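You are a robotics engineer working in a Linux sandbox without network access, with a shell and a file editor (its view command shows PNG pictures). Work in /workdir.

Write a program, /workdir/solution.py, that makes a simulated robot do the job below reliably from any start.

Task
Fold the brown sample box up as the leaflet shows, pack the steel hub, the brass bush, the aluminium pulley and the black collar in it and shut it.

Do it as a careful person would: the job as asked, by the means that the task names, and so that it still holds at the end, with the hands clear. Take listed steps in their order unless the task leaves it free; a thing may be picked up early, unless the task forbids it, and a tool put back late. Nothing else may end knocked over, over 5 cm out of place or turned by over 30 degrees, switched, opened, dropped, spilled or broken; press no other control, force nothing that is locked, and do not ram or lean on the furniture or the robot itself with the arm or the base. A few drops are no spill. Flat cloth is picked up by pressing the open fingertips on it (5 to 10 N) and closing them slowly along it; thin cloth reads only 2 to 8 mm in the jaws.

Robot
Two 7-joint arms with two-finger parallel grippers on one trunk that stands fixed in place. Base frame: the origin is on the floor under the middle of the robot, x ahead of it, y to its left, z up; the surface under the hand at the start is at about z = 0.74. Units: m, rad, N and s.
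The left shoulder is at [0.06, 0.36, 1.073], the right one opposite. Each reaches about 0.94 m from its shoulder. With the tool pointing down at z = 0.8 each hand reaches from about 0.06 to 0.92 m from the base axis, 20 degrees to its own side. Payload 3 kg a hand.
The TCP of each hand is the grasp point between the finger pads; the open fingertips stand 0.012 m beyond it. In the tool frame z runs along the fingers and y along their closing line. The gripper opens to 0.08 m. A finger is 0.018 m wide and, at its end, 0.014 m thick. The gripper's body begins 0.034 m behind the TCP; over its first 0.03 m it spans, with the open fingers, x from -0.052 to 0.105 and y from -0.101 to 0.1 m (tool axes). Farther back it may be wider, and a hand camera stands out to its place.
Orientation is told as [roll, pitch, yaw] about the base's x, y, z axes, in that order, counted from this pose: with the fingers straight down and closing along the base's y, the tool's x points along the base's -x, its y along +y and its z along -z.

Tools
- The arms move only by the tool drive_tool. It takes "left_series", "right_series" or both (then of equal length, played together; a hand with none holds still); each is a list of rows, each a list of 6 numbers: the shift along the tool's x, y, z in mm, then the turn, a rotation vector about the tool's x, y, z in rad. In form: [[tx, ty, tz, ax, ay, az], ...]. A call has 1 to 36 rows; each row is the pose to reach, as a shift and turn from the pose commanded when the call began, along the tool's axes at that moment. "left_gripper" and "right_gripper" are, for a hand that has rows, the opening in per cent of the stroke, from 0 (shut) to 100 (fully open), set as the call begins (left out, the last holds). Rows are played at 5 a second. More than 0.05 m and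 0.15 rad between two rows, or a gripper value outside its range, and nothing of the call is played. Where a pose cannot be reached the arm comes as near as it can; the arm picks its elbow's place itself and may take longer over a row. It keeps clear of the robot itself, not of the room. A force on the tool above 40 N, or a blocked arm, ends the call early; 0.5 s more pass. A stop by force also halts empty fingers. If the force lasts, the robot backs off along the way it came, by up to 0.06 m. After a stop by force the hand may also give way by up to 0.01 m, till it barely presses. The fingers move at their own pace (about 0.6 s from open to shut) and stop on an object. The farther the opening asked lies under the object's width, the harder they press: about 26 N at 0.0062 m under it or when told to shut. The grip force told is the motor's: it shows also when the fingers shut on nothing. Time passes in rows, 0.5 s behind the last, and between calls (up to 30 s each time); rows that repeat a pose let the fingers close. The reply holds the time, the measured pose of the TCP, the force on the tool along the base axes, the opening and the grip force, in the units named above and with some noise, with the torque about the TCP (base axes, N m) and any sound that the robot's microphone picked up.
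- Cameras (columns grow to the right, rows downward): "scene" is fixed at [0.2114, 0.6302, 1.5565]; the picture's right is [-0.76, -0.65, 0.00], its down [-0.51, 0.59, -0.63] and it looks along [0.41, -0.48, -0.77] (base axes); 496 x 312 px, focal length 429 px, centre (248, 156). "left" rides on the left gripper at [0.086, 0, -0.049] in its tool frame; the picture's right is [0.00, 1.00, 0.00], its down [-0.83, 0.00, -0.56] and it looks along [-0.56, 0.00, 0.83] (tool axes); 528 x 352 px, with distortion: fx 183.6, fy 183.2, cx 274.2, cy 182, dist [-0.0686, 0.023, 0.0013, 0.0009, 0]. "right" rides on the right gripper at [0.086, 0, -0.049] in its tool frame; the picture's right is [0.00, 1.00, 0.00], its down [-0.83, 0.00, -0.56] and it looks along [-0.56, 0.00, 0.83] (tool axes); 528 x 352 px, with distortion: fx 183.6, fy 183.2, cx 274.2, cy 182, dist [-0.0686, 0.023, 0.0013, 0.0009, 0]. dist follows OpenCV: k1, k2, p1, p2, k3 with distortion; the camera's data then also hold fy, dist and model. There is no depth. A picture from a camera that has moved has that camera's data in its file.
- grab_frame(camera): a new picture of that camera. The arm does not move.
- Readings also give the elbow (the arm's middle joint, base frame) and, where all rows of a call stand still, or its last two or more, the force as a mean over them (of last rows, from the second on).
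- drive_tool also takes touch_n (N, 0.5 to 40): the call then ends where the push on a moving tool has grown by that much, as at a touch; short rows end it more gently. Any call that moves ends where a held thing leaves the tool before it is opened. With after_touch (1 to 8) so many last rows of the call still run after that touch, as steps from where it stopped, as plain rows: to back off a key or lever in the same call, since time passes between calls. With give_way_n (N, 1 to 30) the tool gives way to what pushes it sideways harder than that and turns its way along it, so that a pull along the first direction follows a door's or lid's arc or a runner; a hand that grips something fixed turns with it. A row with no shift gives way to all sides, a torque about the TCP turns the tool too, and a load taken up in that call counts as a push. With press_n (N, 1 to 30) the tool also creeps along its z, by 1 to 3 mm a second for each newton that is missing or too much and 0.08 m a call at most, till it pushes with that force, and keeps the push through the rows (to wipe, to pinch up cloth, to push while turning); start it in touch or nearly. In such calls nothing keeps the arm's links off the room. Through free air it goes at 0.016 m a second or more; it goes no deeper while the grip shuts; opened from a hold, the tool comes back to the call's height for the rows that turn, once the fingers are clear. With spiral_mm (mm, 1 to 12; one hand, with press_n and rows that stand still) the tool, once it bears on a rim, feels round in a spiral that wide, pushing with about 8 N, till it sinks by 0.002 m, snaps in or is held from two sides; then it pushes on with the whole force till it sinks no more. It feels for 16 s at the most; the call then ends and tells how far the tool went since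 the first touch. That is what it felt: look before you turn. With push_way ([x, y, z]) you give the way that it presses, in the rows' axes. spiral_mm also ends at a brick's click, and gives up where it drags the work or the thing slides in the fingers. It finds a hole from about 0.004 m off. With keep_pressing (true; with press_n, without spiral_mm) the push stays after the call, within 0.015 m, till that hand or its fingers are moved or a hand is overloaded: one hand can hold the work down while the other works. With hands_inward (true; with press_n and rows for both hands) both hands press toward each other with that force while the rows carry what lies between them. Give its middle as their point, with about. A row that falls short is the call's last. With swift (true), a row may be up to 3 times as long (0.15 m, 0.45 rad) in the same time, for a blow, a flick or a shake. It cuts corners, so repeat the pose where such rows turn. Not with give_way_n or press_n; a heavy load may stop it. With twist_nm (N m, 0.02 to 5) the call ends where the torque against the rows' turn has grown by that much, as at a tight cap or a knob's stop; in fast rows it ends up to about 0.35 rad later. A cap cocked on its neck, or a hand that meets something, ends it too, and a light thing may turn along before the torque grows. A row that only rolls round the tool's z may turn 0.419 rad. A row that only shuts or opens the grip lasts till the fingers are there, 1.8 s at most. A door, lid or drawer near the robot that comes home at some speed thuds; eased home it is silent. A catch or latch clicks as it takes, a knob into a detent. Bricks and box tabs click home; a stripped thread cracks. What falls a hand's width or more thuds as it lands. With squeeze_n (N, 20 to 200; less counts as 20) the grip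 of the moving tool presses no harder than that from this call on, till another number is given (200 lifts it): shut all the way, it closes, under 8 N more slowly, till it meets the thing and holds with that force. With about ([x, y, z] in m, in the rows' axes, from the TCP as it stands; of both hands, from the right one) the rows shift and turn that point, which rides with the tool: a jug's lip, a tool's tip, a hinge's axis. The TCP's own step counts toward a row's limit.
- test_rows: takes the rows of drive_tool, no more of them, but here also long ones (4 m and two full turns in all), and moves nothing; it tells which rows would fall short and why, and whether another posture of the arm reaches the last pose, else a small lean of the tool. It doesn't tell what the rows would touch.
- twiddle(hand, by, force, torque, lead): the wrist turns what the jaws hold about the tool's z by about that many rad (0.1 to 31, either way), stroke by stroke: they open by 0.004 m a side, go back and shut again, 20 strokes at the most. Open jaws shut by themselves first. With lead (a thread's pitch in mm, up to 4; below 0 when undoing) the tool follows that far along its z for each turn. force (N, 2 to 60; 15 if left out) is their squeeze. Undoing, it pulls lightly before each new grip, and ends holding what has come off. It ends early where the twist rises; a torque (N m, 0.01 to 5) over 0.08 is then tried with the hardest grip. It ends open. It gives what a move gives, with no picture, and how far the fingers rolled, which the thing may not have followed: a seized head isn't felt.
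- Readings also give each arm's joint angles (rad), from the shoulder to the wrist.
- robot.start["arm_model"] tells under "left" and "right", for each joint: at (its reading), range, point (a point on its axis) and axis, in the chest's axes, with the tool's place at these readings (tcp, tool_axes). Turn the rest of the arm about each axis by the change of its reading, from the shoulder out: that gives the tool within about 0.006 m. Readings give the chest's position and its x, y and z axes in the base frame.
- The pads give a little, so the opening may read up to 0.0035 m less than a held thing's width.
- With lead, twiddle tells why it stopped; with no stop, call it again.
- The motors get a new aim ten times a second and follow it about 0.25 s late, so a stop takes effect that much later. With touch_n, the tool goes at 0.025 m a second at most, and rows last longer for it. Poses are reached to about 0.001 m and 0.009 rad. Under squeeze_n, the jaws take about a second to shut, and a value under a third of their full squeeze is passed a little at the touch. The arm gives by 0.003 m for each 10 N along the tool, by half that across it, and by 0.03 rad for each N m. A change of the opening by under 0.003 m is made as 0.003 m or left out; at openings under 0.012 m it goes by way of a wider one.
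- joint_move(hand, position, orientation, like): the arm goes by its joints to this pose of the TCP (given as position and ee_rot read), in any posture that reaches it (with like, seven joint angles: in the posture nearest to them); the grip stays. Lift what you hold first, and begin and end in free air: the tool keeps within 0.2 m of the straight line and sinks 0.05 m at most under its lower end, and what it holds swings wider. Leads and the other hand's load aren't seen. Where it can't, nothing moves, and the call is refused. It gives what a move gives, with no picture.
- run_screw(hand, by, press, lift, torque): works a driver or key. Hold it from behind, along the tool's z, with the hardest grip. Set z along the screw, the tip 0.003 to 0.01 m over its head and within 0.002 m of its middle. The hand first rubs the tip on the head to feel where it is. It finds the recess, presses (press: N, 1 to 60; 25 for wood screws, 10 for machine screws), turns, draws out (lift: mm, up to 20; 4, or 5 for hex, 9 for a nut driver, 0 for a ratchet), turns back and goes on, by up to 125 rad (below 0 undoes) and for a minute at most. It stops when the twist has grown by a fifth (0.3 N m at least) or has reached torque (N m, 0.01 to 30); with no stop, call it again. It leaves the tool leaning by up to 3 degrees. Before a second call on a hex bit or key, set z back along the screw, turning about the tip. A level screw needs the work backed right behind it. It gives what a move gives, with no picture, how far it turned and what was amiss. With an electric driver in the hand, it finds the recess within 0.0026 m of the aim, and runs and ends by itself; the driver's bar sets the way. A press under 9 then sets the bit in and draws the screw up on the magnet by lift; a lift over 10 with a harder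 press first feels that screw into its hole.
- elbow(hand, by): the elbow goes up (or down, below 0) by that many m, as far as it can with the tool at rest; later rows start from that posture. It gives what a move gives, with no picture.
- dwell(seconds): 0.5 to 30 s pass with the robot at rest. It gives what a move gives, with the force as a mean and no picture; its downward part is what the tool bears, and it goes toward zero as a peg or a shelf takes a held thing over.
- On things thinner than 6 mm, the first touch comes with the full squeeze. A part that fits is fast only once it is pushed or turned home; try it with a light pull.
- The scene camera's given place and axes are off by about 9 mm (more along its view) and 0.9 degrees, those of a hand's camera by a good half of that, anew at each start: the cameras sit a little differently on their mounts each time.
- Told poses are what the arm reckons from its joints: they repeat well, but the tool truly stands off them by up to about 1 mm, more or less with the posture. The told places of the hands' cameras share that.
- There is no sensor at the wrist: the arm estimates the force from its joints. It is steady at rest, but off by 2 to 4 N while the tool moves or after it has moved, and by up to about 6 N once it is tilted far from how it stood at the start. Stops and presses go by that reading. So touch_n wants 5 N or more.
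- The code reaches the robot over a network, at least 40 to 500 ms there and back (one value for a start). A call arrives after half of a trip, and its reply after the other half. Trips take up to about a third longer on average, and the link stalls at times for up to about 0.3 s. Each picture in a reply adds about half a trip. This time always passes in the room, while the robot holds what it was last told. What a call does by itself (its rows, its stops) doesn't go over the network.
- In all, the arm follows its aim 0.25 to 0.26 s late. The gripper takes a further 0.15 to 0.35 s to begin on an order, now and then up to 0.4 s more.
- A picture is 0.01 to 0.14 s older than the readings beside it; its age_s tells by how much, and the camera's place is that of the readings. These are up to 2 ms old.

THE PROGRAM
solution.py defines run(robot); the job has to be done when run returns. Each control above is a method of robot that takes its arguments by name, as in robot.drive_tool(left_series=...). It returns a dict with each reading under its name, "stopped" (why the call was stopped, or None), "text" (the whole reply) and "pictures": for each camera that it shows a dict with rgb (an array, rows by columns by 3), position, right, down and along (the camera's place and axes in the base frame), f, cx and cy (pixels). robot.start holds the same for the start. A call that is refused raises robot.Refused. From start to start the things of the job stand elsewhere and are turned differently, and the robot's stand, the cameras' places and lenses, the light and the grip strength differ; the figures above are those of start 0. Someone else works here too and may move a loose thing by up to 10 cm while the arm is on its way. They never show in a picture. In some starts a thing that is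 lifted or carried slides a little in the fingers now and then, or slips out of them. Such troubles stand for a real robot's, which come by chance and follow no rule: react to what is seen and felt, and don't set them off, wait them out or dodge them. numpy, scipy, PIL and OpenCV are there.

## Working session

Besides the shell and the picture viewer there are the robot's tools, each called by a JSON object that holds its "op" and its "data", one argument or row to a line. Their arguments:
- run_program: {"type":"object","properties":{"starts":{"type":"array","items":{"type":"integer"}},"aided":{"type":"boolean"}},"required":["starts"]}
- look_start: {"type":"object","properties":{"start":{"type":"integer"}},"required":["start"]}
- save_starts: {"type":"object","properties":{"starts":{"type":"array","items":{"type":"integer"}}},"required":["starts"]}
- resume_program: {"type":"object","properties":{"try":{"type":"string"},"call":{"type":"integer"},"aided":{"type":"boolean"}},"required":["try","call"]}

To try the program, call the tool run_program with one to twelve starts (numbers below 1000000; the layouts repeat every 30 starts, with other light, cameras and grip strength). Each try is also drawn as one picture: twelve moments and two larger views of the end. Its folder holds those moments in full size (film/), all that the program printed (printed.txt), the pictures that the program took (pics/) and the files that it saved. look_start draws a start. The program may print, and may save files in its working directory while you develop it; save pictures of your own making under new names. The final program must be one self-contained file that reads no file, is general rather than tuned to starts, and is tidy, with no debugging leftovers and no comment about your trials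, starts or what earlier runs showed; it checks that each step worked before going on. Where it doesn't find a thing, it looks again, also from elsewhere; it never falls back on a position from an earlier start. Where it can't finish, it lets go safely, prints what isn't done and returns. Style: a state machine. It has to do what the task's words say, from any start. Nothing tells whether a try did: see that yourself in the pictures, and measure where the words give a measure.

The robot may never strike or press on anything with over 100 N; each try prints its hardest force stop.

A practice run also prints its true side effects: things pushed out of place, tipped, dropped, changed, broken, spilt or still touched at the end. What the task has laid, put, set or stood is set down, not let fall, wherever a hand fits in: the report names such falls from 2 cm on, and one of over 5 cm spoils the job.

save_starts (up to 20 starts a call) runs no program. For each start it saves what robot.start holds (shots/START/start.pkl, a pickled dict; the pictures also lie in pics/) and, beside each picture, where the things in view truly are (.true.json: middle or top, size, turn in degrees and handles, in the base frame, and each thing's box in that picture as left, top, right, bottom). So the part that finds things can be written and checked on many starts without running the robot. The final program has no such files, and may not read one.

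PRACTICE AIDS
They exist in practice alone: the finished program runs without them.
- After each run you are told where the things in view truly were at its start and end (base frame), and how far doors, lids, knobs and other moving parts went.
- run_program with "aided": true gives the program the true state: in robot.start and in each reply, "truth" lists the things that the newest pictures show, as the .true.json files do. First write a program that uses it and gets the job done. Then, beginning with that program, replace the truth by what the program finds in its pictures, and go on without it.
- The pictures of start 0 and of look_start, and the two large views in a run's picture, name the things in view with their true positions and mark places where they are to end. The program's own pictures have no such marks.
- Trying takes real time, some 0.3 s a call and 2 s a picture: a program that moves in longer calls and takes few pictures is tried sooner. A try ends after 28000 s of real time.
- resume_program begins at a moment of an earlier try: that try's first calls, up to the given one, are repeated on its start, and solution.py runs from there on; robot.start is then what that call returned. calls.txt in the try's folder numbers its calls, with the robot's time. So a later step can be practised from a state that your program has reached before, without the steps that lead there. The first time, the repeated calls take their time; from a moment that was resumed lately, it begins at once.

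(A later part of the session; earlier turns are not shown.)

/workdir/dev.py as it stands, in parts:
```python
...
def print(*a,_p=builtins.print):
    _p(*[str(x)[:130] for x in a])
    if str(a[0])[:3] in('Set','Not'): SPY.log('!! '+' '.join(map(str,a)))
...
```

```bash
cd /workdir && cat src/a_geometry.py src/d_bench.py; cat dev.py
```

```text
"""Folds the sample box, packs the four turned parts in it and shuts it.

Lengths are in mm, angles in degrees and forces in N. The table frame is the base frame
raised to the table top. The box frame lies under the middle of the box's base, with x
toward its right side and y toward its lid. The job itself is the state machine `Job`.
"""
import re

import cv2
import numpy as np
from scipy.optimize import least_squares
from scipy.spatial.transform import Rotation

HANDS = ('left', 'right')
OTHER = {'left': 'right', 'right': 'left'}
TABLE_TOP = np.array([0.0, 0.0, 740.0])
X, Y, Z = np.eye(3)
TABLE = np.eye(4)


class Setback(Exception):
    """A step did not go as planned; it may be tried again after a fresh look."""


# ---------------------------------------------------------------- geometry

def sin(angle):
    return np.sin(np.radians(angle))


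def cos(angle):
    return np.cos(np.radians(angle))


def unit(angle):
    return np.array([cos(angle), sin(angle)])


def bearing(vector):
    return np.degrees(np.arctan2(vector[1], vector[0]))


def spin(axis, angle):
    """Rotation matrix about a unit axis."""
    cross = np.array([[0, -axis[2], axis[1]], [axis[2], 0, -axis[0]], [-axis[1], axis[0], 0]])
    return np.eye(3) + sin(angle) * cross + (1 - cos(angle)) * cross @ cross


def frame(rotation=np.eye(3), origin=(0, 0, 0)):
    matrix = np.eye(4)
    matrix[:3, :3], matrix[:3, 3] = rotation, origin
    return matrix


def flat(x, y, yaw=0.0):
    """A frame that lies on the table."""
    return frame(spin(Z, yaw), (x, y, 0))


def pivot(point, axis, angle):
    """The motion that turns space about an axis through a point."""
    rotation = spin(axis, angle)
    return frame(rotation, point - rotation @ point)


def carry(matrix, points):
    """Applies a frame to points in space, or to points on the table."""
    points = np.asarray(points, float)
    size = points.shape[-1]
    return points @ matrix[:size, :size].T + matrix[:size, 3]


def apart(first, second):
    """Distance and angle between two poses."""
    turn = Rotation.from_matrix(first[:3, :3].T @ second[:3, :3]).magnitude()
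    return np.linalg.norm(first[:3, 3] - second[:3, 3]), np.degrees(turn)


def between(first, second, share):
    turn = Rotation.from_matrix(first[:3, :3].T @ second[:3, :3]).as_rotvec()
    return frame(first[:3, :3] @ Rotation.from_rotvec(share * turn).as_matrix(),
                 first[:3, 3] + share * (second[:3, 3] - first[:3, 3]))


# ---------------------------------------------------------------- seeing the table and the parts

CELL = 4.0
GRID_ORIGIN = np.array([100.0, -760.0])
GRID = GRID_ORIGIN + CELL * np.moveaxis(np.indices((270, 430)), 0, -1)

# name: (radius, height of the outer rim, radius of the bore, height)
PARTS = {
    'steel hub': (24, 7, 5.5, 20),
    'aluminium pulley': (24, 20, 4, 20),
    'black collar': (20, 17, 10, 17),
    'brass bush': (16, 21, 9, 21),
}


def disc(radius):
    return cv2.getStructuringElement(cv2.MORPH_ELLIPSE, (2 * radius + 1,) * 2)


def distance_to(mask):
    return CELL * np.minimum(cv2.distanceTransform((~mask).astype(np.uint8), cv2.DIST_L2, 5), 500)


def look_up(grid_map, points):
    cells = np.round((np.asarray(points) - GRID_ORIGIN) / CELL).astype(int)
    cells = np.clip(cells, 0, np.array(grid_map.shape) - 1)
    return grid_map[cells[..., 0], cells[..., 1]]


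def covered(outlines):
    """The grid cells within the convex hull of each of the outlines."""
    mask = np.zeros(GRID.shape[:2], np.uint8)
    for outline in outlines:
        cells = np.round((outline - GRID_ORIGIN) / CELL).astype(np.int32)
        cv2.fillConvexPoly(mask, cv2.convexHull(np.ascontiguousarray(cells[:, ::-1])), 1)
    return mask > 0


def top_view(view, box, height):
    """A view laid on the grid: its tint, its shade, and where it shows something other than the box."""
    pixels = view.project(np.dstack([GRID, np.full(GRID.shape[:2], height)]))
    hidden = sample(cv2.dilate(silhouette(view, box), disc(3)), pixels) > 0
    above_fingers = pixels[..., 1] < view.centre[1] + 0.3 * view.focal[1]
    return sample(view.tint, pixels), sample(view.shade, pixels), view.holds(pixels, 2) & above_fingers & ~hidden


class Bench:
    """Where the table top ends and what stands on it for good."""

    def __init__(self, views, box):
        blue = np.zeros(GRID.shape[:2], bool)
        for view in views:
            tint, _, shown = top_view(view, box, 0.0)
            blue |= shown & (cv2.GaussianBlur(tint, (0, 0), 1.5) < TABLE_TINT)
        _, labels = cv2.connectedComponents(cv2.morphologyEx(blue.astype(np.uint8), cv2.MORPH_OPEN, disc(4)))
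        sizes = np.bincount(labels[labels > 0], minlength=1)
        if sizes.max() * CELL ** 2 < 400 ** 2:
            raise Setback('the table was not found')
        top = covered([GRID[labels == sizes.argmax()]])
        rear = (GRID[..., 0] > GRID[top][:, 0].min() + 250) & top.any(axis=0)
        card = distance_to(covered([edge_points(panel_frames(box))[:, :2]])) < 12
        standing = cv2.morphologyEx((rear & ~blue & ~card).astype(np.uint8), cv2.MORPH_OPEN, disc(14)) > 0
        self.margins = distance_to(~top) - distance_to(top)
        self.rooms = distance_to(standing) - distance_to(~standing)

    def margin(self, points):
        """How far points lie within the table's edge."""
        return look_up(self.margins, points)

    def room(self, points):
        """How far points lie from what stands on the table."""
        return look_up(self.rooms, points)


def spot_parts(views, box, bench):
    """Rough places of the small things that lie on the table."""
    strange, weight = np.zeros((2, *GRID.shape[:2]), np.float32)
    for view in views:
        tint, shade, shown = top_view(view, box, 12.0)
        shown &= (bench.margins > 8) & (bench.rooms > 25)
        plain = (shown & (tint < TABLE_TINT)).astype(np.float32)
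        usual_tint, usual_shade = (cv2.GaussianBlur(image * plain, (0, 0), 12) /
                                   (cv2.GaussianBlur(plain, (0, 0), 12) + 1e-6) for image in (tint, shade))
        unusual = np.clip((tint - usual_tint) / 0.12 + np.abs(shade - usual_shade) / 0.9, -0.3, 1)
        share = shown / (100 + np.linalg.norm(GRID - view.told[:2, 3], axis=-1)) ** 4
        strange += share * unusual
        weight += share
    strange = cv2.GaussianBlur(strange / (weight + 1e-20), (0, 0), 2.5)
    places = []
    while len(places) < len(PARTS) and strange.max() > 0.45:
        places.append(GRID[np.unravel_index(strange.argmax(), strange.shape)])
        strange[np.linalg.norm(GRID - places[-1], axis=-1) < 38] = 0
    return places


def ring_step(view, image, centres, radius, height):
    """The change of an image outward across a level circle round each centre."""
    circle = unit(np.arange(0, 360, 20)).T
    levels = []
    for size in (radius - 2, radius + 2):
        points = centres[:, None] + size * circle
        levels.append(sample(image, view.project(np.dstack([points, np.full(points.shape[:2], height)]))))
    return levels[1] - levels[0]


def likeness(view, name, centres, floor):
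    """How well a dark bore and a rim round each of these centres show the named part."""
    radius, rim, bore, height = PARTS[name]
    dark = np.tanh(ring_step(view, view.shade, centres, bore, floor + height)).mean(axis=1)
    edge = np.tanh(np.abs(ring_step(view, view.shade, centres, radius, floor + rim))
                   + 4 * np.abs(ring_step(view, view.tint, centres, radius, floor + rim))).mean(axis=1)
    return np.maximum(dark, 0) * edge


def lattice(reach, step):
    offsets = np.arange(-reach, reach + 0.1, step)
    return np.stack(np.meshgrid(offsets, offsets), axis=-1).reshape(-1, 2)


def fit_part(view, centres, floor=0.0, names=tuple(PARTS), least=0.08):
    """The part that best fits near one of these centres: (name, centre), or None."""
    found = []
    for name in names:
        near = centres[likeness(view, name, centres, floor).argmax()] + lattice(2, 0.4)
        scores = likeness(view, name, near, floor)
        found.append((scores.max(), name, near[scores.argmax()]))
    score, name, centre = max(found, key=lambda entry: entry[0])
    return (name, centre) if score > least else None


def parts_inside(view, base):
    """The parts on the floor of the box, as (radius, place in the box frame)."""
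    centres, found = lattice(68, 2.0), {}
    centres = centres[np.abs(centres[:, 1]) < 58]
    while len(found) < len(PARTS):
        part = fit_part(view, carry(base, centres), CARD, [name for name in PARTS if name not in found], 0.13)
        if part is None:
            break
        found[part[0]] = carry(np.linalg.inv(base), part[1])
        centres = centres[np.linalg.norm(centres - found[part[0]], axis=1) > PARTS[part[0]][0] + 12]
    return [(PARTS[name][0], place) for name, place in found.items()]


# ================================================================ dev
import pickle, os, sys, time, traceback
np.set_printoptions(precision=1, suppress=True, linewidth=220)
TN={'left side':'left side','right side':'right side','left front ear':'left front ear','right front ear':'right front ear','left back ear':'left back ear','right back ear':'right back ear','front wall':'front','wall top':'top','inner wall':'inner','back wall':'back','lid':'lid','left lid wing':'left wing','right lid wing':'right wing','lid flap':'flap'}
SN=dict(zip(TN.values(),'Ls Rs Lf Rf Lb Rb F Top In B Lid Lw Rw Fl'.split()))
PIV={'left side':(-86.5,0),'right side':(86.5,0),'back':(0,76.6),'front':(0,-76.6)}
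class Spy:
    def __init__(s,robot):
        s.r=robot; s.start=robot.start; s.Refused=robot.Refused; s.n=0; s.true=new_box(0,0,0); s.parts={}; s.pics=[]; s.clock=0; s.trace=[]; s.eat(robot.start)
    def eat(s,r):
        s.clock=r.get('clock',s.clock)
        th={t['name'].replace('brown sample box','').strip():t for t in r.get('truth',[])}
        for k,t in th.items():
            if k in TN: s.true[TN[k]]=t['now']
            if k in PARTS:
                p=np.array(t['centre'])*1000-TABLE_TOP
                if k in s.parts and np.linalg.norm(p-s.parts[k])>4: s.log(f"   {k} -> {p}")
                s.parts[k]=p
        if '' in th and 'lid' in th and 'back wall' not in th and 'pivot' in th['lid']:
            d=np.array(th['lid']['pivot'])*1000-np.array(th['']['centre'])*1000; s.true['back']=bearing((d[:2]@unit(th['']['yaw']+90)-78.3,d[2]))
        if '' in th:
            A=[(0,0)]; B=[th['']['centre'][:2]]
            for k,t in th.items():
                if k in TN and TN[k] in PIV and 'pivot' in t: A.append(PIV[TN[k]]); B.append(t['pivot'][:2])
            if abs(s.true['back'])<1 and abs(s.true['lid'])<1:
                for k,p in (('lid',(0,124.7)),('lid flap',(0,267.7))):
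                    if k in th and 'pivot' in th[k]: A.append(p); B.append(th[k]['pivot'][:2])
            A=np.array(A,float); B=np.array(B)*1000; a=(A-A.mean(0))@[1,1j]; c=(B-B.mean(0))@[1,1j]
            y=np.degrees(np.angle((a.conj()*c).sum()+3000*np.exp(1j*np.radians(th['']['yaw'])))); o=B.mean(0)-carry(flat(0,0,y),A.mean(0))
            s.true.update(x=o[0],y=o[1],yaw=y)
        return r
    def call(s,name,kw):
        r=s.eat(getattr(s.r,name)(**kw)); s.n+=1
        if name=='grab_frame': s.pics.append((kw['camera'],r['pictures'][kw['camera']]))
        else:
            fr=[f for f in traceback.extract_stack() if f.name not in('call','drive_tool','dwell','play','drive','move','<module>')][-2:]
            o=f"{s.n} t{s.clock:.0f} {'/'.join(f.name+':'+str(f.lineno) for f in fr)}"
            inv=np.linalg.inv(box_frame(s.true))
            for h in HANDS:
                P=inv@frame(Rotation.from_euler('xyz',r[h+'_ee_rot']).as_matrix()@DOWN,1000*np.array(r[h+'_position'])-TABLE_TOP)
                if h+'_series' in kw: o+=f" {h[0].upper()}({','.join(f'{v:.1f}' for v in carry(P,TIP))})F({','.join(f'{v:.0f}' for v in inv[:3,:3]@r[h+'_contact_force'])})w{1000*r[h+'_width']:.0f}"
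                if h+'_series' in kw or kw.get('hand')==h:
                    w=carry(frame(Rotation.from_euler('xyz',r[h+'_ee_rot']).as_matrix()@DOWN,1000*np.array(r[h+'_position'])),(0,0,-210))[:2]-SHOULDER[h]; sw=(1000*np.array(r[h+'_elbow'][:2])-SHOULDER[h])@unit(bearing(w)+90)
                    if abs(sw)>60 and (fr[-1].name=='fly' or name=='elbow') or name=='elbow': o+=f" e{h[0]}{sw:.0f}j{r[h+'_joint angles'][0]:.1f},{r[h+'_joint angles'][2]:.1f}"
            ex=[l for l in r['text'].splitlines() if ('heard' in l or ':' not in l[:45]) and 'joints allow' not in l]
            if any('short by' in l for l in ex) or name=='joint_move': ex=[l[-90:] for l in ex]+[str(np.round(r[h+'_joint angles'],1)) for h in HANDS]
            s.log(o+' | '+s.angles(True)+' '+' '.join(ex)[:200]+(' STOP '+r['stopped'][:110] if r['stopped'] else ''))
        return r
    last={}
    def angles(s,changed=False):
        ks=[k for k in SN if (abs(s.true[k]-s.last.get(k,0))>0.8 if changed else abs(s.true[k])>1.5)]
        if changed: s.last.update({k:s.true[k] for k in ks})
        return ' '.join(f"{SN[k]}{s.true[k]:.0f}" for k in ks)
    def log(s,t):
        with open('trace.txt','a') as f: f.write(t+'\n')
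    def drive_tool(s,**kw): return s.call('drive_tool',kw)
    def dwell(s,**kw): return s.call('dwell',kw)
    def grab_frame(s,**kw): return s.call('grab_frame',kw)
    def __getattr__(s,name): return lambda **kw: s.call(name,kw)
def say(t):
    SPY.log(f'# [{SPY.n}] '+t)
    if t[:2] in('en',) or t[:2]=='==' and RESUME: print(f'[{SPY.n}] {t}')
_locate=locate; REC=[]
def locate(views,box,creases=()):
    t=time.time(); out,fit=_locate(views,box,creases); T=SPY.true
    REC.append(dict(kind='locate',n=SPY.n,pics=[v.raw for v in views],cams={h:(c.balance,c.mount) for h,c in JOB.cameras.items()},prior=dict(box),creases=creases,true=dict(T),parts=dict(SPY.parts)))
    if AIDED:
        e=np.linalg.inv(box_frame(T))@box_frame(out)
        say(f"look err({e[0,3]:.1f},{e[1,3]:.1f},{bearing(e[:,0]):.1f}) fit{fit:.2f} "+' '.join(f"{SN[k]}{T[k]:.0f}{out[k]-T[k]:+.0f}" for k in creases))
        if TRUE_ANGLES:
            out={**out,**{k:T[k] for k in CREASES}}
            if apart(e,TABLE)[0]>2.5 or fit<.5: out,fit=refine(views,{**out,**{k:T[k] for k in POSE}},POSE); fit=max(fit,.6)
    else: say(f"look ({out['x']:.0f},{out['y']:.0f},{out['yaw']:.1f}) fit{fit:.2f} "+' '.join(f"{SN[k]}{out[k]:.0f}" for k in creases))
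    return out,fit
_fit_part=fit_part
def fit_part(view,centres,floor=0.0,*a):
    out=_fit_part(view,centres,floor,*a)
    if not floor or len(a[0])==4: REC.append(dict(kind='part',n=SPY.n,pics=[view.raw],cams={h:(c.balance,c.mount) for h,c in JOB.cameras.items()},place=centres.mean(0),floor=floor,true=dict(SPY.true),parts=dict(SPY.parts)))
    say(f"part{' in box' if floor else ''} {out and out[0]} {out and (out[1]-SPY.parts.get(out[0],np.zeros(3))[:2])}"); return out
_spot=spot_parts
def spot_parts(views,box,bench):
    out=_spot(views,box,bench)
    say('spots '+' '.join(f"{min(np.linalg.norm(p-q[:2]) for q in SPY.parts.values()):.0f}" if SPY.parts else str(p) for p in out)); return out
class DevJob(Job):
    def view(self,hand):
        v=Job.view(self,hand); v.raw=SPY.pics.pop(); return v
    def calibrate(self):
        n=len(REC); vs=[]; old=self.view
        self.view=lambda h: (vs.append(old(h)),vs[-1])[1]
        try: Job.calibrate(self)
        finally: del self.view; REC.append(dict(kind='calib',n=SPY.n,pics=[v.raw for v in vs],true=dict(SPY.true),prior=dict(self.box),parts=dict(SPY.parts)))
        e=np.linalg.inv(box_frame(SPY.true))@self.base
        say(f"calib err({e[0,3]:.1f},{e[1,3]:.1f},{bearing(e[:,0]):.2f}) {[c.mount for c in self.cameras.values()]}".replace('array',''))
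def wrap(name):
    def f(self):
        st=dict(box=self.box,bench=self.bench and vars(self.bench),places=list(self.places.values()),cams={h:(c.balance,c.mount) for h,c in self.cameras.items()},level=self.folder.level,state=name,true=SPY.true,parts=SPY.parts,aim=self.arms.aim,extra={k:v for k,v in vars(self).items() if k not in('robot','arms','folder','cameras','box','bench','places')})
        pickle.dump(st,open(f'state_{SPY.n}.pkl','wb')); say(f"== {name} {SPY.angles()}"+(f" {np.array(st['places'])[:,:2].tolist()}" if name=='lay_blank' else ''))
        if name==STOP: return None
        return getattr(Job,name)(self)
    return f
for k in Job.STEPS: setattr(DevJob,k,wrap(k))
import builtins
def print(*a,_p=builtins.print):
    _p(*[str(x)[:130] for x in a])
    if str(a[0])[:3] in('Set','Not'): SPY.log('!! '+' '.join(map(str,a)))
def run(robot):
    global SPY,JOB,AIDED
    AIDED='truth' in robot.start; SPY=Spy(robot); JOB=DevJob(SPY); state='survey'
    if RESUME:
        st=pickle.load(open(f'/workdir/runs/{RESUME[0]}/state_{RESUME[1]}.pkl','rb')); SPY.n=RESUME[1]; AIDED=True
        JOB.box=st['box']; JOB.bench=Bench.__new__(Bench); vars(JOB.bench).update(st['bench']); JOB.places=dict(zip((TRAY_STAGE,LID_STAGE),st['places'])); vars(JOB).update(st['extra'])
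        for h,(b,m) in st['cams'].items(): JOB.cameras[h].balance=b; JOB.cameras[h].mount=m
        JOB.folder.level=st['level']; state=st['state']; SPY.true=st['true']; SPY.parts=st['parts']; JOB.arms.aim=st['aim']
    if TRIES: Job.TRIES=TRIES
    try: JOB.run(state)
    finally:
        say('end '+SPY.angles()+f" clicks{JOB.arms.clicks} "+' '.join(str(carry(np.linalg.inv(box_frame(SPY.true)),p)) for p in SPY.parts.values())); pickle.dump(REC,open('rec.pkl','wb'))
```

```bash
cd /workdir && cat src/e_arms.py; cat kin.py; cat probe.py; cat mkprobe.sh
```

```text
# ---------------------------------------------------------------- the arms

SHOULDER = {'left': np.array([60.0, 360.0]), 'right': np.array([60.0, -360.0])}
REACH = (290.0, 775.0)                           # of a wrist from its shoulder, seen from above
BLIND = {'left': -71.0, 'right': 88.0}           # the bearing that a hand's camera cannot be turned through
DOWN = np.diag([-1.0, 1.0, -1.0])
TIP, CAMERA_EDGE, BACK_EDGE = (0, 0, 12), (9, 0, 12), (-9, 0, 12)      # points of the fingertips
HAND_OUTLINE = np.array([(105, 0), (32, 100), (-32, 100), (-52, 0), (-32, -100), (32, -100),
                         (0, 50), (0, -50), (55, 0)])
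FAST, BRISK, WARY, SLOW, CREEP = 40.0, 12.0, 5.0, 2.0, 0.5              # mm a row
STROKE = 80.0
LOST = 'the held thing left the tool'


def attitude(azimuth, lean_x=0.0, lean_y=0.0):
    """Fingers down, the camera toward the azimuth, and the wrist leaning toward +x and +y."""
    lean = np.hypot(lean_x, lean_y) + 1e-12
    return spin((-lean_y / lean, lean_x / lean, 0), lean) @ spin(Z, azimuth - 180) @ DOWN


def heading(pose):
    """The azimuth and the leans that `attitude` takes."""
    up = -pose[:3, 2]
    lean = np.degrees(np.arccos(np.clip(up[2], -1, 1))) * up[:2] / (np.linalg.norm(up[:2]) + 1e-12)
    return np.array([bearing(attitude(0) @ attitude(0, *lean).T @ pose[:3, 0]), *lean])


def tool(base, rotation, place, point=TIP):
    """The pose of the TCP that puts a point of the fingers at a place in a frame."""
    return base @ frame(rotation, np.array(place, float) - rotation @ point)


def reach_margin(hand, points):
    distance = np.linalg.norm(points - SHOULDER[hand], axis=-1)
    return np.minimum(distance - REACH[0], REACH[1] - distance)


def turn_margin(hand, azimuth):
    return np.abs((np.asarray(azimuth) - BLIND[hand] + 180) % 360 - 180)


class Arms:
    """Moves the hands through poses given in the table frame."""

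    def __init__(self, robot):
        self.robot = robot
        self.reading = robot.start
        self.aim = {hand: self.pose(hand) for hand in HANDS}
        self.postures = {}
        self.clicks = 0
        self.carrying = False

    def pose(self, hand):
        return frame(Rotation.from_euler('xyz', self.reading[f'{hand}_ee_rot']).as_matrix() @ DOWN,
                     1000 * np.array(self.reading[f'{hand}_position']) - TABLE_TOP)

    def force(self, hand):
        return np.array(self.reading[f'{hand}_contact_force'])

    def width(self, hand):
        return 1000 * self.reading[f'{hand}_width']

    def grip_force(self, hand):
        return self.reading[f'{hand}_finger_force']

    def note(self, reading):
        self.reading = reading
        self.clicks += sum(line.count('click') for line in reading['text'].splitlines() if 'heard' in line)

    def wait(self, seconds):
        self.note(self.robot.dwell(seconds=seconds))

    def rows(self, paths, step, turn):
        """Cuts the hands' paths into equally many steps."""
        count = max(len(path) for path in paths.values())
        paths = {hand: [self.aim[hand], *path] + path[-1:] * (count - len(path)) for hand, path in paths.items()}
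        poses = {hand: [] for hand in paths}
        for leg in range(count):
            sizes = np.array([apart(*path[leg:leg + 2]) for path in paths.values()]) / (step, turn)
            steps = max(1, int(np.ceil(sizes.max() - 1e-6)))
            for hand, path in paths.items():
                poses[hand] += [between(*path[leg:leg + 2], (k + 1) / steps) for k in range(steps)]
        return poses

    def play(self, paths, step=FAST, turn=7.0, jaws=None, rest=0, **options):
        """Drives along paths; gives the reason if the robot stopped early."""
        poses = self.rows({hand: path if isinstance(path, list) else [path] for hand, path in paths.items()},
                          step, turn)
        poses = {hand: path + path[-1:] * rest for hand, path in poses.items()}
        options.update({f'{hand}_gripper': 100 * width / STROKE for hand, width in (jaws or {}).items()})
        count, done, alarms = len(next(iter(poses.values()))), 0, 0
        while done < count:
            stopped = self.drive({hand: path[done:done + 36] for hand, path in poses.items()}, options)
            if not stopped:
                done += 36
            elif LOST in stopped and not self.carrying and alarms < 6:
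                # Card that gives way between the jaws feels like a lost load.
                row = re.search(r'row (\d+)', stopped)
                done, alarms = done + (int(row[1]) - 1 if row else 0), alarms + 1
            else:
                return stopped
        return None

    def drive(self, poses, options):
        """Makes one call of the robot; gives the reason if it ended early."""
        series = {}
        for hand, path in poses.items():
            shifts = np.linalg.inv(self.aim[hand]) @ np.array(path)
            series[f'{hand}_series'] = np.hstack(
                [shifts[:, :3, 3], Rotation.from_matrix(shifts[:, :3, :3]).as_rotvec()]).tolist()
        try:
            self.note(self.robot.drive_tool(**series, **options))
        except self.robot.Refused as refusal:
            raise Setback(f'a move was refused: {refusal}') from None
        self.aim.update({hand: path[-1] for hand, path in poses.items()})
        stopped = self.reading['stopped'] or next(
            (f'the {hand} hand fell short' for hand in poses if self.strayed(hand)), None)
        if stopped:
            self.aim.update({hand: self.pose(hand) for hand in poses})
        return stopped

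    def strayed(self, hand):
        """Whether a hand stands farther from its aim than its load explains."""
        distance, angle = apart(self.aim[hand], self.pose(hand))
        load = np.linalg.norm(self.force(hand))
        return distance > 6 + 0.7 * load or angle > 4 + 0.3 * load

    def move(self, paths, *speeds, **options):
        stopped = self.play(paths, *speeds, **options)
        if stopped:
            raise Setback(stopped)

    def fly(self, goals, jaws=None):
        """Goes through free air, turning each hand the way round that its wrist allows."""
        for _ in range(4):
            paths = {}
            for hand, goal in goals.items():
                start, end = heading(self.aim[hand]), heading(goal)
                for angles in (start, end):
                    angles[0] = (angles[0] - BLIND[hand]) % 360 + BLIND[hand]
                legs = 1 + int(abs(end[0] - start[0]) / 40)
                paths[hand] = [frame(attitude(*(start + share * (end - start))),
                                     between(self.aim[hand], goal, share)[:3, 3])
                               for share in np.arange(1, legs + 1) / legs]
            self.play(paths, jaws=jaws, rest=1)
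            if self.reading['stopped']:
                raise Setback(self.reading['stopped'])
            for hand in goals:
                self.raise_elbow(hand)
            goals = {hand: goal for hand, goal in goals.items()
                     if (np.array(apart(goal, self.pose(hand))) > (2.5, 1.2)).any()}
            if not goals:
                return
            self.aim.update({hand: self.pose(hand) for hand in goals})
        raise Setback(f'the {" and ".join(goals)} hand could not get to its place')

    def raise_elbow(self, hand):
        """Brings an elbow that has swung aside back over the line from its shoulder to its wrist."""
        wrist = carry(self.pose(hand), (0, 0, -210))[:2] - SHOULDER[hand]
        elbow = 1000 * np.array(self.reading[f'{hand}_elbow'][:2]) - SHOULDER[hand]
        if abs(elbow @ unit(bearing(wrist) + 90)) > 110:
            try:
                self.note(self.robot.elbow(hand=hand, by=0.2))
            except self.robot.Refused as refusal:
                print(f'The {hand} elbow stays where it is: {refusal}')

    def untwist(self, hand):
        """Gives an arm back the posture in which it first came to this pose, if its joints have wandered."""
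        angles = self.reading[f'{hand}_joint angles']
        usual = self.postures.setdefault(hand, angles)
        if np.abs(np.subtract(angles, usual)).max() > 0.3:
            try:
                self.note(self.robot.joint_move(hand=hand, position=self.reading[f'{hand}_position'],
                                                orientation=self.reading[f'{hand}_ee_rot'], like=usual))
            except self.robot.Refused as refusal:
                print(f'The {hand} arm keeps its posture: {refusal}')
            self.aim[hand] = self.pose(hand)

    def is_twisted(self):
        """Whether an elbow has swung out so far that the arms may get in each other's way."""
        return any(abs(self.reading[f'{hand}_joint angles'][2]) > 0.9 for hand in HANDS)

    def grip(self, hand, width, **options):
        self.move({hand: self.aim[hand]}, jaws={hand: width}, rest=5, **options)

    def rise(self, height, hands=HANDS, step=FAST):
        """Takes hands straight up, if they are lower than this."""
        paths = {hand: frame(origin=(0, 0, height - self.aim[hand][2, 3])) @ self.aim[hand]
                 for hand in hands if self.aim[hand][2, 3] < height - 1}
        if paths:
            self.move(paths, step)

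    def press(self, hand, pose_at, surface, newtons):
        """Comes down on a surface of about that height and loads it; gives the height aimed at."""
        self.move({hand: pose_at(surface + 4.5)}, WARY)
        height = surface - 1.5
        self.move({hand: pose_at(height)}, CREEP)
        for _ in range(4):
            lacking = newtons - self.force(hand)[2]
            if lacking < 2:
                return height
            height -= min(lacking / 3.2, 5)
            self.move({hand: pose_at(height)}, SLOW if lacking < newtons - 4 else CREEP)
        if self.force(hand)[2] < newtons / 2:
            raise Setback('the hand found nothing to press on')
        return height

    def strain(self, goals, gives):
        """Reaches goals against a load by adding to them what the arms give; updates `gives`."""
        for _ in range(2):
            self.move({hand: frame(origin=gives[hand]) @ goal for hand, goal in goals.items()}, 1.0)
            for hand in goals:
                give = self.aim[hand][:3, 3] - self.pose(hand)[:3, 3]
                gives[hand] = give * min(1, 8 / (np.linalg.norm(give) + 1e-9))


import numpy as np,pickle
from scipy.spatial.transform import Rotation as Rot
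AM=pickle.load(open('/workdir/shots/13/start.pkl','rb'))['arm_model']
def fk(h,q,am=AM):
    m=am[h]; R=np.eye(3); t=np.zeros(3); pts=[]; axs=[]
    for p,a,q0,qi in zip(m['point'],m['axis'],m['at'],q):
        p=np.array(p); a=np.array(a)/np.linalg.norm(a)
        pts.append(R@p+t); axs.append(R@a)
        Ri=Rot.from_rotvec(a*(qi-q0)).as_matrix()
        t=R@(p-Ri@p)+t; R=R@Ri
    return np.array(pts)+[0,0,1.073],np.array(axs),R@m['tcp']+t+[0,0,1.073],R@np.array(m['tool_axes']).T
def segd(a,b,c,d):
    s=np.linspace(0,1,41)[:,None]; P=a+(b-a)*s; Q=c+(d-c)*s
    D=np.linalg.norm(P[:,None]-Q[None],axis=-1); i=np.unravel_index(D.argmin(),D.shape); return D.min(),i[0]/40,i[1]/40
def segs(h,q):
    p,a,t,R=fk(h,q)
    return {'fore':(p[3],p[4]),'wr':(p[4],p[6]),'fl':(p[6]-R[:,2]*0.05,t-R[:,2]*0.1)}

# ---- probe: choreography against test_rows
import re
class Mock(Arms):
    def __init__(s,aim): s.aim=dict(aim); s.rec=[]; s.reading={'stopped':None}; s.clicks=0; s.f=np.zeros(3)
    def pose(s,h): return s.aim[h]
    def force(s,h): return 30*(np.array([s.aim[h][0,0],s.aim[h][1,0],0])+Z)
    def width(s,h): return 9
    def wait(s,t): pass
    def play(s,paths,step=0,turn=0,jaws=None,rest=0,**o):
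        paths={h:p if isinstance(p,list) else [p] for h,p in paths.items()}
        for k in range(max(map(len,paths.values()))):
            for h,p in paths.items(): s.aim[h]=p[min(k,len(p)-1)]
            s.rec.append(dict(s.aim))
def steps(stage):
    def pair(b,o,y): return {h:b@flat(s*o,y,90-90*s) for h,s in zip(HANDS,(-1,1))}
    J=Job.__new__(Job)
    def run_state(name,**angles):
        def f(F,b):
            J.arms=F.arms; J.folder=F; J.box=new_box(b[0,3],b[1,3],bearing(b[:,0])); J.box.update(angles)
            J.get_ready=lambda *a:None; J.require=lambda *a:None
            def look(*a): raise StopIteration
            J.look=look
            try: getattr(J,name)()
            except StopIteration: pass
        return f
    S=lambda *v:{'left side':v[0],'right side':v[1]}; W=lambda *v:{'left wing':v[0],'right wing':v[1]}
    if stage=='T': return dict(Ls=run_state('fold_sides'),Rs=run_state('fold_sides',**S(22,0)),cs=run_state('fold_sides',**S(22,22)),Ef=run_state('fold_ears',**S(85,85)),
        Eb=run_state('fold_ears',**S(85,85),**{'left front ear':85,'right front ear':85}),F=run_state('fold_front'),lock=run_state('lock_front',front=52,top=28))
    return dict(Lw=run_state('fold_wings'),Rw=run_state('fold_wings',**W(22,0)),cw=run_state('fold_wings',**W(22,22)),Fl=run_state('fold_flap'),cf=run_state('fold_flap',flap=22),B=run_state('fold_back'),shut=lambda F,b:F.shut_lid(b,dict(back=43,flap=58)))
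def run(robot):
    A=Arms(robot); A.fly({h:tool(TABLE,attitude(180),p) for h,p in Job.SURVEY_PLACES.items()})
    for stage,x,y,*dy in PLACES:
        st=TRAY_STAGE if stage=='T' else LID_STAGE; b=flat(x,y,st.yaw+sum(dy))@flat(*-st.centre); out=[]
        def look(A,name=''): A.fly({'left':tool(b,attitude(90),(0,340,220) if name=='shut' else (0,260,170)),'right':tool(b,attitude(-90),(0,-120,170))})
        A.fly({h:tool(TABLE,attitude(180),p) for h,p in Job.SURVEY_PLACES.items()}); [A.untwist(h) for h in HANDS]
        for name,f in steps(stage).items():
            if ONLY and name not in ONLY: continue
            M=Mock(A.aim); look(M,name); f(Folder(M),b)
            for th in (3,6,10,15,22,30,40,55):
                rows=[A.aim]
                for k,r in enumerate(M.rec):
                    if max(d+1.2*a for d,a in (apart(r[h],rows[-1][h]) for h in HANDS))>th: rows.append(r)
                if len(rows)<=37: break
            res='ok'
            for m in (0,10,20):
                ser={}
                for h in HANDS:
                    P=np.array([r[h] for r in rows[1:37]])
                    if h=='left':
                        d=np.array([r['right'][:3,3] for r in rows[1:37]])-P[:,:3,3]; d[:,2]=0; P[:,:3,3]+=m*d/np.linalg.norm(d,axis=1,keepdims=True)
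                    sh=np.linalg.inv(A.aim[h])@P; ser[h+'_series']=np.hstack([sh[:,:3,3],Rotation.from_matrix(sh[:,:3,:3]).as_rotvec()]).tolist()
                try: t=robot.test_rows(**ser)['text']
                except robot.Refused as e: res='REF'; break
                q=re.search(r'(left|right) hand would.*?\(row (\d+): (.*?); short by ([\d.]+) m and ([\d.]+)',t)
                if q:
                    k=int(q.group(2)); res=f"{m}"+(f"[{q.group(1)[0]} {q.group(3).replace('the arm would ','')[:9]} {1000*float(q.group(4)):.0f}/{57*float(q.group(5)):.0f} "+'|'.join(','.join(f'{v:.0f}' for v in carry(np.linalg.inv(b)@rows[k][h],TIP)) for h in HANDS)+']' if m==0 else ''); break
            out.append(f"{name}:{res}")
        with open('probe.txt','a') as fo: fo.write(f"{stage} {x} {y} {dy} "+' '.join(out)+'\n')
cd /workdir; cat src/[a-z]_*.py probe.py > solution.py; echo "DYAW=0;ONLY=None;$1" >> solution.py; python3 -c "exec(open('solution.py').read())"
```

```bash
cd /workdir && cat v/plan.py eye.py | head -60; python3 - <<'E'
import json
for s in range(30):
    t=json.load(open(f'shots/{s}/pics/000_scene.true.json'))
    t=t if isinstance(t,list) else t.get('things',t)
    if s==0: print([x['name'] for x in t])
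    o=[]
    for x in t:
        if 'leaf' in x['name'] or x['name']=='brown sample box': o.append(f"{x['name'][:8]} {[round(1000*v) for v in x.get('centre',x.get('top'))[:2]]} yaw{x.get('yaw')} {[round(1000*v) for v in x['size']] if s==0 else ''}")
    print(s,*o)
E
```

```text
import sys; sys.path.insert(0,'/workdir')
from lay import things,loadpic
from eye import *
import lib
tiles=[]
for s in range(30):
    th=things(s); F=lib.truebox(dict(truth=list(th.values()))); box=new_box(F[0,3]*1000,F[1,3]*1000,bearing(F[:2,0]))
    V=[View(Camera(),loadpic(f'/workdir/shots/{s}/pics/000_{h}')) for h in HANDS]
    p=loadpic(f'/workdir/shots/{s}/pics/000_scene'); p['fy']=p['f']; p['dist']=np.zeros(5); c=Camera(); c.balance=np.ones(3,np.float32); sv=View(c,p)
    b=Bench(V,box)
    # widen with the scene view for the near edge
    uv=sv.project(np.dstack([GRID,0*GRID[...,0]])); t=cv2.GaussianBlur(sample(sv.tint,uv),(0,0),1.5); ok=sv.holds(uv); ref=np.median(t[ok&(b.margins>20)&(t<0.1)])
    blue=ok&(t<ref+0.05); cnt=blue[:,(GRID[0,:,1]>-250)&(GRID[0,:,1]<500)].sum(1); x0=GRID[np.flatnonzero(cnt>40)[0],0,0]
    y0=GRID[b.margins>0][:,1].min()
    top=(GRID[...,0]>=x0)&(GRID[...,0]<x0+700)&(GRID[...,1]>=y0); b.margins=distance_to(~top)-distance_to(top)
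    ns=blue|(Bench(V,box).rooms>0)&(b.margins>0); card=distance_to(covered([edge_points(panel_frames(box))[:, :2]])) < 12
    b.rooms=distance_to(cv2.morphologyEx((~ns&~card&(GRID[...,0]>x0+330)&(GRID[...,1]>y0+120)).astype(np.uint8),cv2.MORPH_OPEN,disc(14))>0)
    A=TRAY_STAGE.best_place(b); B=LID_STAGE.best_place(b); rt=route(box,A,b)
    parts=[np.array(th[n]['centre'][:2])*1000 for n in PARTS]
    busy=distance_to(covered([carry(flat(*A),TRAY_STAGE.zone),carry(flat(*B),LID_STAGE.zone)]+[carry(f,footprint(box)) for f in rt[1:]]))
    im=np.zeros(GRID.shape[:2]+(3,),np.uint8); im[top]=(110,70,40); im[b.rooms==0]=255; im[busy==0]//=2
    px=lambda p: tuple(int(v) for v in ((np.array(p)-GRID_ORIGIN)/CELL)[::-1])
    for G,Z_,col in ((A,TRAY_STAGE.zone,(0,200,255)),(B,LID_STAGE.zone,(0,255,0))): cv2.polylines(im,[np.array([px(p) for p in carry(flat(*G),Z_)])],True,col)
    sl=[]
    for i,p in enumerate(parts):
        cv2.circle(im,px(p),5,(0,0,255),1)
        if look_up(busy,p)<32:
            parts[i]=q=parking_place(b,busy,parts[:i]+parts[i+1:],p); sl.append(int(min(b.margin(q)-35,b.room(q)-70,look_up(busy,q)-32,reach_margin('right',q)+10,*[np.linalg.norm(q-o)-62 for o in parts[:i]+parts[i+1:]])))
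        cv2.circle(im,px(parts[i]),5,(255,255,0),-1)
    def slack(S,G):
        f=flat(*G); return [int(b.margin(carry(f,S.on_table)).min()),int(b.room(carry(f,S.in_air)).min())]+[int(reach_margin(h,carry(f,p)).min()) for h,p in S.wrists.items()]
    n=0; bx=dict(box); hs=''
    try:
        while n<8:
            h,pt,az,fr=choose_drag(bx,route(bx,A,b),b); bx.update(x=fr[-1][0,3],y=fr[-1][1,3],yaw=bearing(fr[-1][:,0])); n+=1; hs+=f'{h[0]}{pt}'
            if apart(fr[-1],flat(*A))[0]<1: break
        bx.update({'left side':90,'right side':90,'front':90}); h,pt,az,fr=choose_drag(bx,route(bx,B,b),b); hs+=f' | {h[0]}{pt} {apart(fr[-1],flat(*B))[0]:.0f}'
    except Setback as e: hs+=' FAIL'
    print(s,x0,y0,np.array(A[:2],int),slack(TRAY_STAGE,A),np.array(B[:2],int),slack(LID_STAGE,B),sl,hs.replace(' ',''))
    im=im[::-1,::-1][10:250,50:380].copy(); cv2.putText(im,str(s),(2,14),0,0.5,(255,255,255),1); tiles.append(cv2.resize(im,None,fx=.8,fy=.8,interpolation=cv2.INTER_AREA))
cv2.imwrite('/workdir/v/plan.png',np.vstack([np.hstack(tiles[i*6:i*6+6]) for i in range(5)]))
import glob
exec(''.join(open(f).read() for f in sorted(glob.glob('/workdir/src/[a-f]_*.py'))))
['brown sample box', 'steel hub', 'brown sample box inside', 'brass bush', 'aluminium pulley', 'black collar', 'brown sample box left side', 'brown sample box back wall', 'brown sample box front wall', 'brown sample box left back ear', 'brown sample box left front ear', 'brown sample box wall top', 'brown sample box right side', 'brown sample box inner wall', 'brown sample box right back ear', 'brown sample box right front ear']
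0 brown sa [580, 112] yaw-21.0 [173, 153, 3]
1 brown sa [664, 223] yaw13.0 
2 brown sa [477, 178] yaw-12.0  leaflet [800, 218] yaw-79.0 
3 brown sa [502, 180] yaw19.0 
4 brown sa [510, 124] yaw-28.0  leaflet [852, 84] yaw-88.0 
5 brown sa [514, 131] yaw-15.0  leaflet [869, 213] yaw-103.0 
6 brown sa [568, 298] yaw168.0  leaflet [891, 212] yaw-91.0 
7 brown sa [508, 172] yaw-31.0  leaflet [893, 126] yaw-88.0 
8 brown sa [515, 230] yaw-14.0 
9 brown sa [452, 194] yaw-25.0 
10 brown sa [658, 276] yaw157.0 
11 brown sa [512, 120] yaw34.0  leaflet [900, 237] yaw-107.0 
12 brown sa [564, 275] yaw16.0 
13 brown sa [508, 151] yaw0.0 
14 brown sa [656, 299] yaw-12.0 
15 brown sa [517, 114] yaw-11.0  leaflet [857, 298] yaw-106.0 
16 brown sa [568, 276] yaw-8.0 
17 brown sa [581, 267] yaw25.0 
18 brown sa [547, 159] yaw11.0 
19 brown sa [628, 237] yaw-10.0 
20 brown sa [547, 227] yaw-19.0  leaflet [910, 365] yaw-101.0 
21 brown sa [443, 296] yaw-15.0 
22 brown sa [548, 173] yaw-3.0 
23 brown sa [538, 367] yaw136.0 
24 brown sa [494, 268] yaw144.0 
25 brown sa [536, 231] yaw-6.0 
26 brown sa [523, 187] yaw47.0  leaflet [835, 281] yaw-85.0 
27 brown sa [406, 178] yaw-3.0 
28 brown sa [593, 115] yaw-2.0  leaflet [836, 197] yaw-90.0 
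29 brown sa [675, 224] yaw-5.0 
```

```bash
cd /workdir && python3 v/plan.py 2>&1 | cut -c1-110
```

```text
0 416.0 -396.0 [596  56] [28, 47, 8, 7] [ 532 -136] [24, 39, 31, 8] [14, 15, 14, 15] l(0,287)|l(0,287)0
1 356.0 -400.0 [532  48] [24, 52, 64, 66] [ 476 -112] [28, 52, 90, 47] [14, 15, 14, 14] l(0,287)|l(0,287)0
2 264.0 -460.0 [452  40] [36, 24, 50, 100] [380 -72] [24, 20, 91, 6] [15, 14] l(0,287)|l(0,287)0
3 300.0 -408.0 [500  48] [48, 26, 90, 94] [ 420 -112] [28, 43, 146, 20] [15, 14] l(0,287)|l(0,287)0
4 268.0 -448.0 [492  48] [72, 28, 83, 100] [ 412 -112] [52, 36, 139, 13] [14, 14, 14, 15] l(0,287)|l(0,287)0
5 352.0 -424.0 [524   0] [20, 12, 52, 97] [ 452 -112] [8, 0, 114, 49] [16, 14] l(0,287)|l(0,287)0
6 428.0 -404.0 [588  48] [8, 0, 12, 17] [ 524 -112] [4, 0, 43, 5] [14, 15, 15] l(0,-100)l(0,-100)l(0,-100)|l(0
7 308.0 -408.0 [516  48] [56, 44, 79, 80] [ 428 -112] [28, 60, 138, 27] [14, 14, 14] l(0,287)|l(0,287)0
8 324.0 -352.0 [500 -24] [24, 19, 62, 109] [ 444 -136] [28, 26, 118, 33] [14, 14, 15, 14] l(104,147)|l(0,205)0
9 300.0 -360.0 [516  48] [64, 0, 79, 80] [ 404 -112] [12, 0, 132, 6] [14, 14, 15] l(-104,147)FAIL
10 476.0 -420.0 [628  56] [-4, 49, -22, -21] [ 572 -168] [4, 29, -13, -16] [15, 14, 14] l(-104,147)l(104,147)l
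11 372.0 -400.0 [540  16] [16, 19, 44, 75] [ 468 -112] [4, 4, 98, 54] [14, 14] l(104,147)|l(0,287)0
12 348.0 -348.0 [524  48] [24, 176, 72, 73] [ 468 -112] [28, 162, 98, 54] [14, 15, 15] l(0,287)|l(0,287)0
13 312.0 -404.0 [508  48] [44, 24, 86, 87] [ 428 -112] [24, 32, 138, 27] [14, 14, 15] l(0,287)|l(0,287)0
14 424.0 -356.0 [580  48] [4, 8, 20, 25] [ 524 -104] [8, 8, 44, 1] [15, 15, 14, 14] l(0,287)|l(0,287)0
15 372.0 -412.0 [532  48] [8, 0, 64, 66] [ 492 -184] [28, 28, 61, 64] [15, 14, 15, 15] l(-104,147)|l(0,205)0
16 408.0 -352.0 [580   0] [20, 16, 1, 46] [ 524 -120] [24, 28, 42, 8] [14, 15, 14] l(104,147)|l(0,205)0
17 408.0 -352.0 [588  48] [28, 52, 12, 17] [ 524 -120] [24, 58, 42, 8] [14, 15, 14, 14] l(104,147)|l(0,287)0
18 316.0 -500.0 [516  48] [48, 32, 79, 80] [ 436 -112] [28, 55, 130, 35] [15] l(0,287)|l(0,287)0
19 356.0 -448.0 [532  48] [24, 39, 64, 66] [ 476 -112] [28, 32, 90, 47] [15, 15, 14] l(0,287)|l(0,287)0
20 424.0 -428.0 [580  48] [4, 0, 20, 25] [ 540 -152] [24, 40, 21, 7] [14, 14, 14, 14] l(-104,147)|l(0,205)0
21 264.0 -352.0 [436  48] [20, 14, 32, 92] [ 436 -208] [52, 28, 108, 8] [14, 14, 15, 14] l(0,287)|l(0,205)0
22 348.0 -404.0 [524  48] [24, 36, 72, 73] [ 460 -112] [20, 28, 106, 57] [14, 14, 14, 14] l(0,287)|l(0,287)0
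23 308.0 -336.0 [492  48] [32, 24, 83, 100] [ 428 -112] [28, 49, 138, 27] [14, 15, 14] l(0,-100)l(104,147)l(0,
24 324.0 -460.0 [516  48] [40, 36, 79, 80] [ 444 -112] [28, 36, 122, 42] [15, 14] l(-104,147)l(104,147)l(0,287
25 364.0 -404.0 [524  48] [8, 0, 72, 73] [ 484 -256] [28, 26, 45, 54] [15, 15, 14, 14] l(0,287)|l(0,205)0
26 268.0 -412.0 [492  40] [72, 24, 86, 105] [ 412 -112] [52, 28, 139, 13] [14, 14, 14, 14] l(104,147)l(0,287)|
27 284.0 -360.0 [484  48] [48, 24, 76, 107] [ 412 -112] [36, 24, 139, 13] [14, 15, 14, 14] l(0,287)|l(0,287)0
28 336.0 -456.0 [516  48] [28, 114, 79, 80] [ 452 -112] [24, 103, 114, 49] [15, 13, 14] l(0,287)|l(0,287)0
29 476.0 -456.0 [628  56] [-4, 36, -22, -21] [ 572 -168] [4, 32, -13, -16] [14, 14, 14, 14] l(0,287)|l(0,287)0
```

View /workdir/v/plan.png

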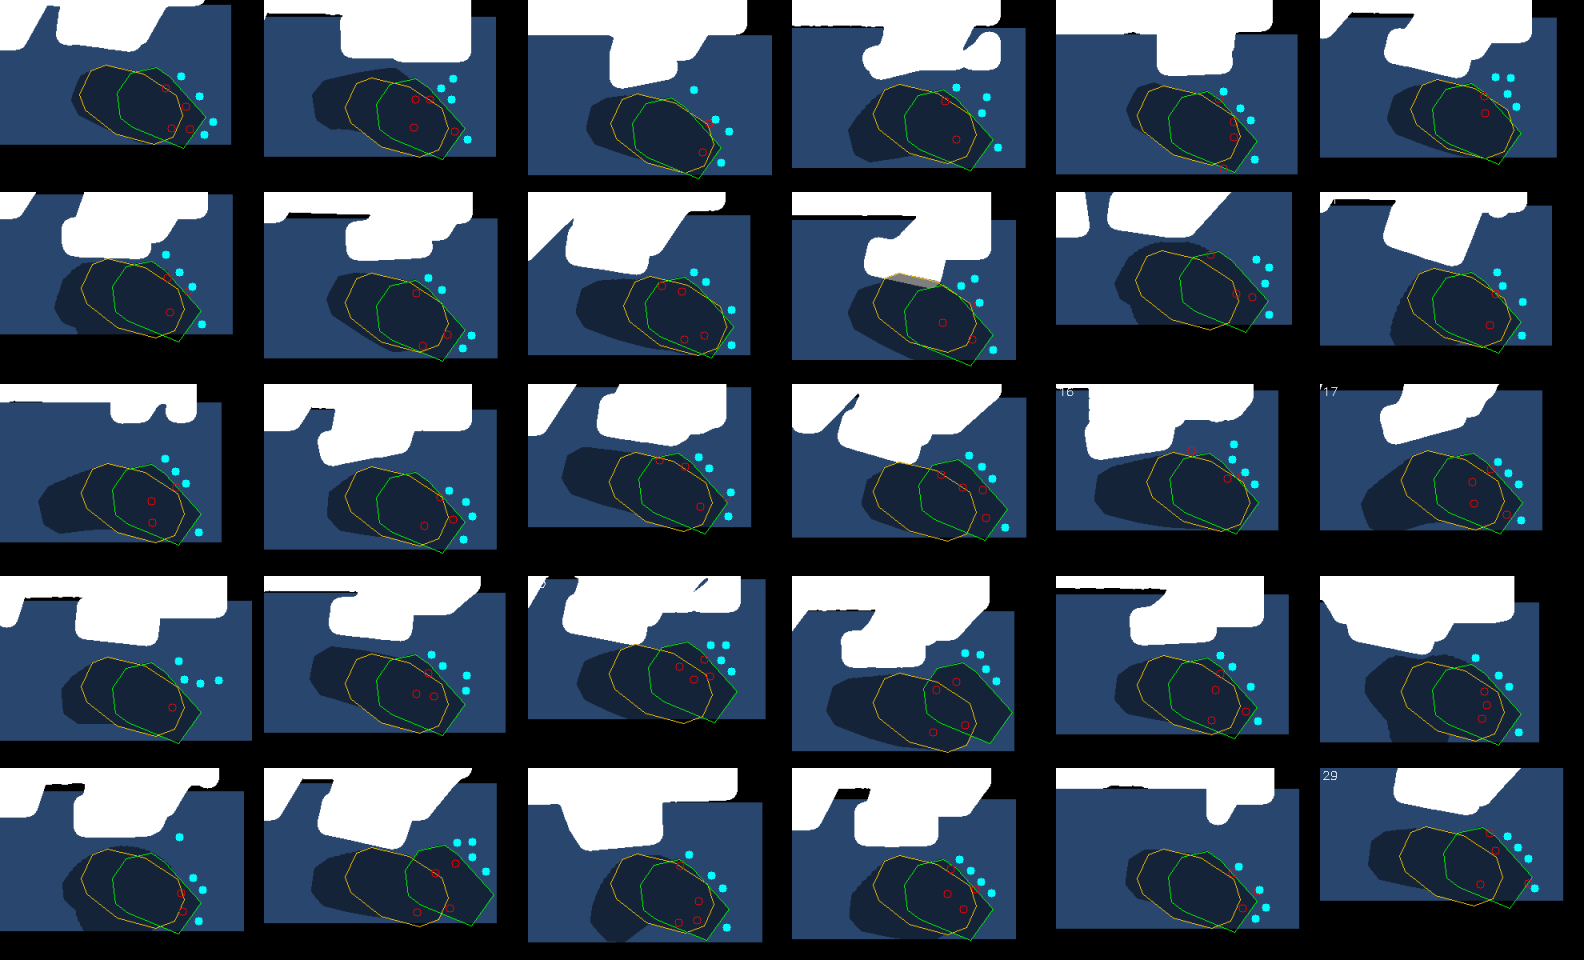

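```bash
cd /workdir && grep -n "STOP\|!!\|==" runs/099_start5/trace.txt | cut -c1-230 | head -20; python3 - <<'E'
import json
t=json.load(open('shots/5/pics/000_scene.true.json'))
t=t if isinstance(t,list) else t.get('things',t)
print([x for x in t if 'leaf' in x['name']])
E
ls runs/099_start5 runs/099_start5/film
```

```text
1:# [0] == survey 
17:# [25] == lay_blank  [[524.0, 0.0], [484.0, -280.0]]
73:!! Setback while laying the blank ready: the part is not where it was seen
77:# [73] == lay_blank  [[524.0, 0.0], [484.0, -280.0]]
154:# [149] == fold_sides 
169:!! Setback while folding the sides up: the left hand could not get to its place
175:# [169] == fold_sides 
193:!! Setback while folding the sides up: the left hand fell short
199:# [192] == fold_sides 
259:# [255] == fold_ears Ls87 Rs86 Lf-11 Rf-7 Lb-11 Rb-8
292:291 t638 fold_ears:1542/turn_ears:1051 L(86.8,90.5,12.6)F(1,-2,0)w0 | Rs89 Lf90 Rb89  STOP stopped in row 29 (right hand): the force on the tool passed its limit at 54 N (the readings are from after th
293:!! Setback while turning the ears in: stopped in row 29 (right hand): the force on the tool passed its limit at 54 N (the readings are from after the stop); the commanded pose is now the measured one
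298:# [295] == fold_ears Ls84 Rs86 Lf84 Rf83 Lb-11 Rb59
311:!! Setback while turning the ears in: the part is not where it was seen
315:# [312] == fold_ears Ls84 Rs86 Lf84 Rf83 Lb-11 Rb59
325:!! Setback while turning the ears in: the part is not where it was seen
329:!! Not done: turning the ears in, folding the front wall up, locking the inner wall, folding the wings, folding the flap, folding the back wall up, packing the parts, shutting the lid
[{'name': 'leaflet', 'centre': [0.869, 0.213, 0.873], 'size': [0.42, 0.193, 0.265], 'yaw': -103.0, 'tilt': 0, 'foot_top_z': [0.74, 1.005], 'box': [63, 68, 225, 228]}]
runs/099_start5:
calls.txt
film
film.png
pics
printed.txt
rec.pkl
solution.py
state_0.pkl
state_149.pkl
state_169.pkl
state_192.pkl
state_25.pkl
state_255.pkl
state_295.pkl
state_312.pkl
state_73.pkl
trace.txt

runs/099_start5/film:
00_0s.png
01_32s.png
02_69s.png
03_92s.png
04_121s.png
05_167s.png
06_211s.png
07_303s.png
08_377s.png
09_466s.png
10_646s.png
11_700s.png
```

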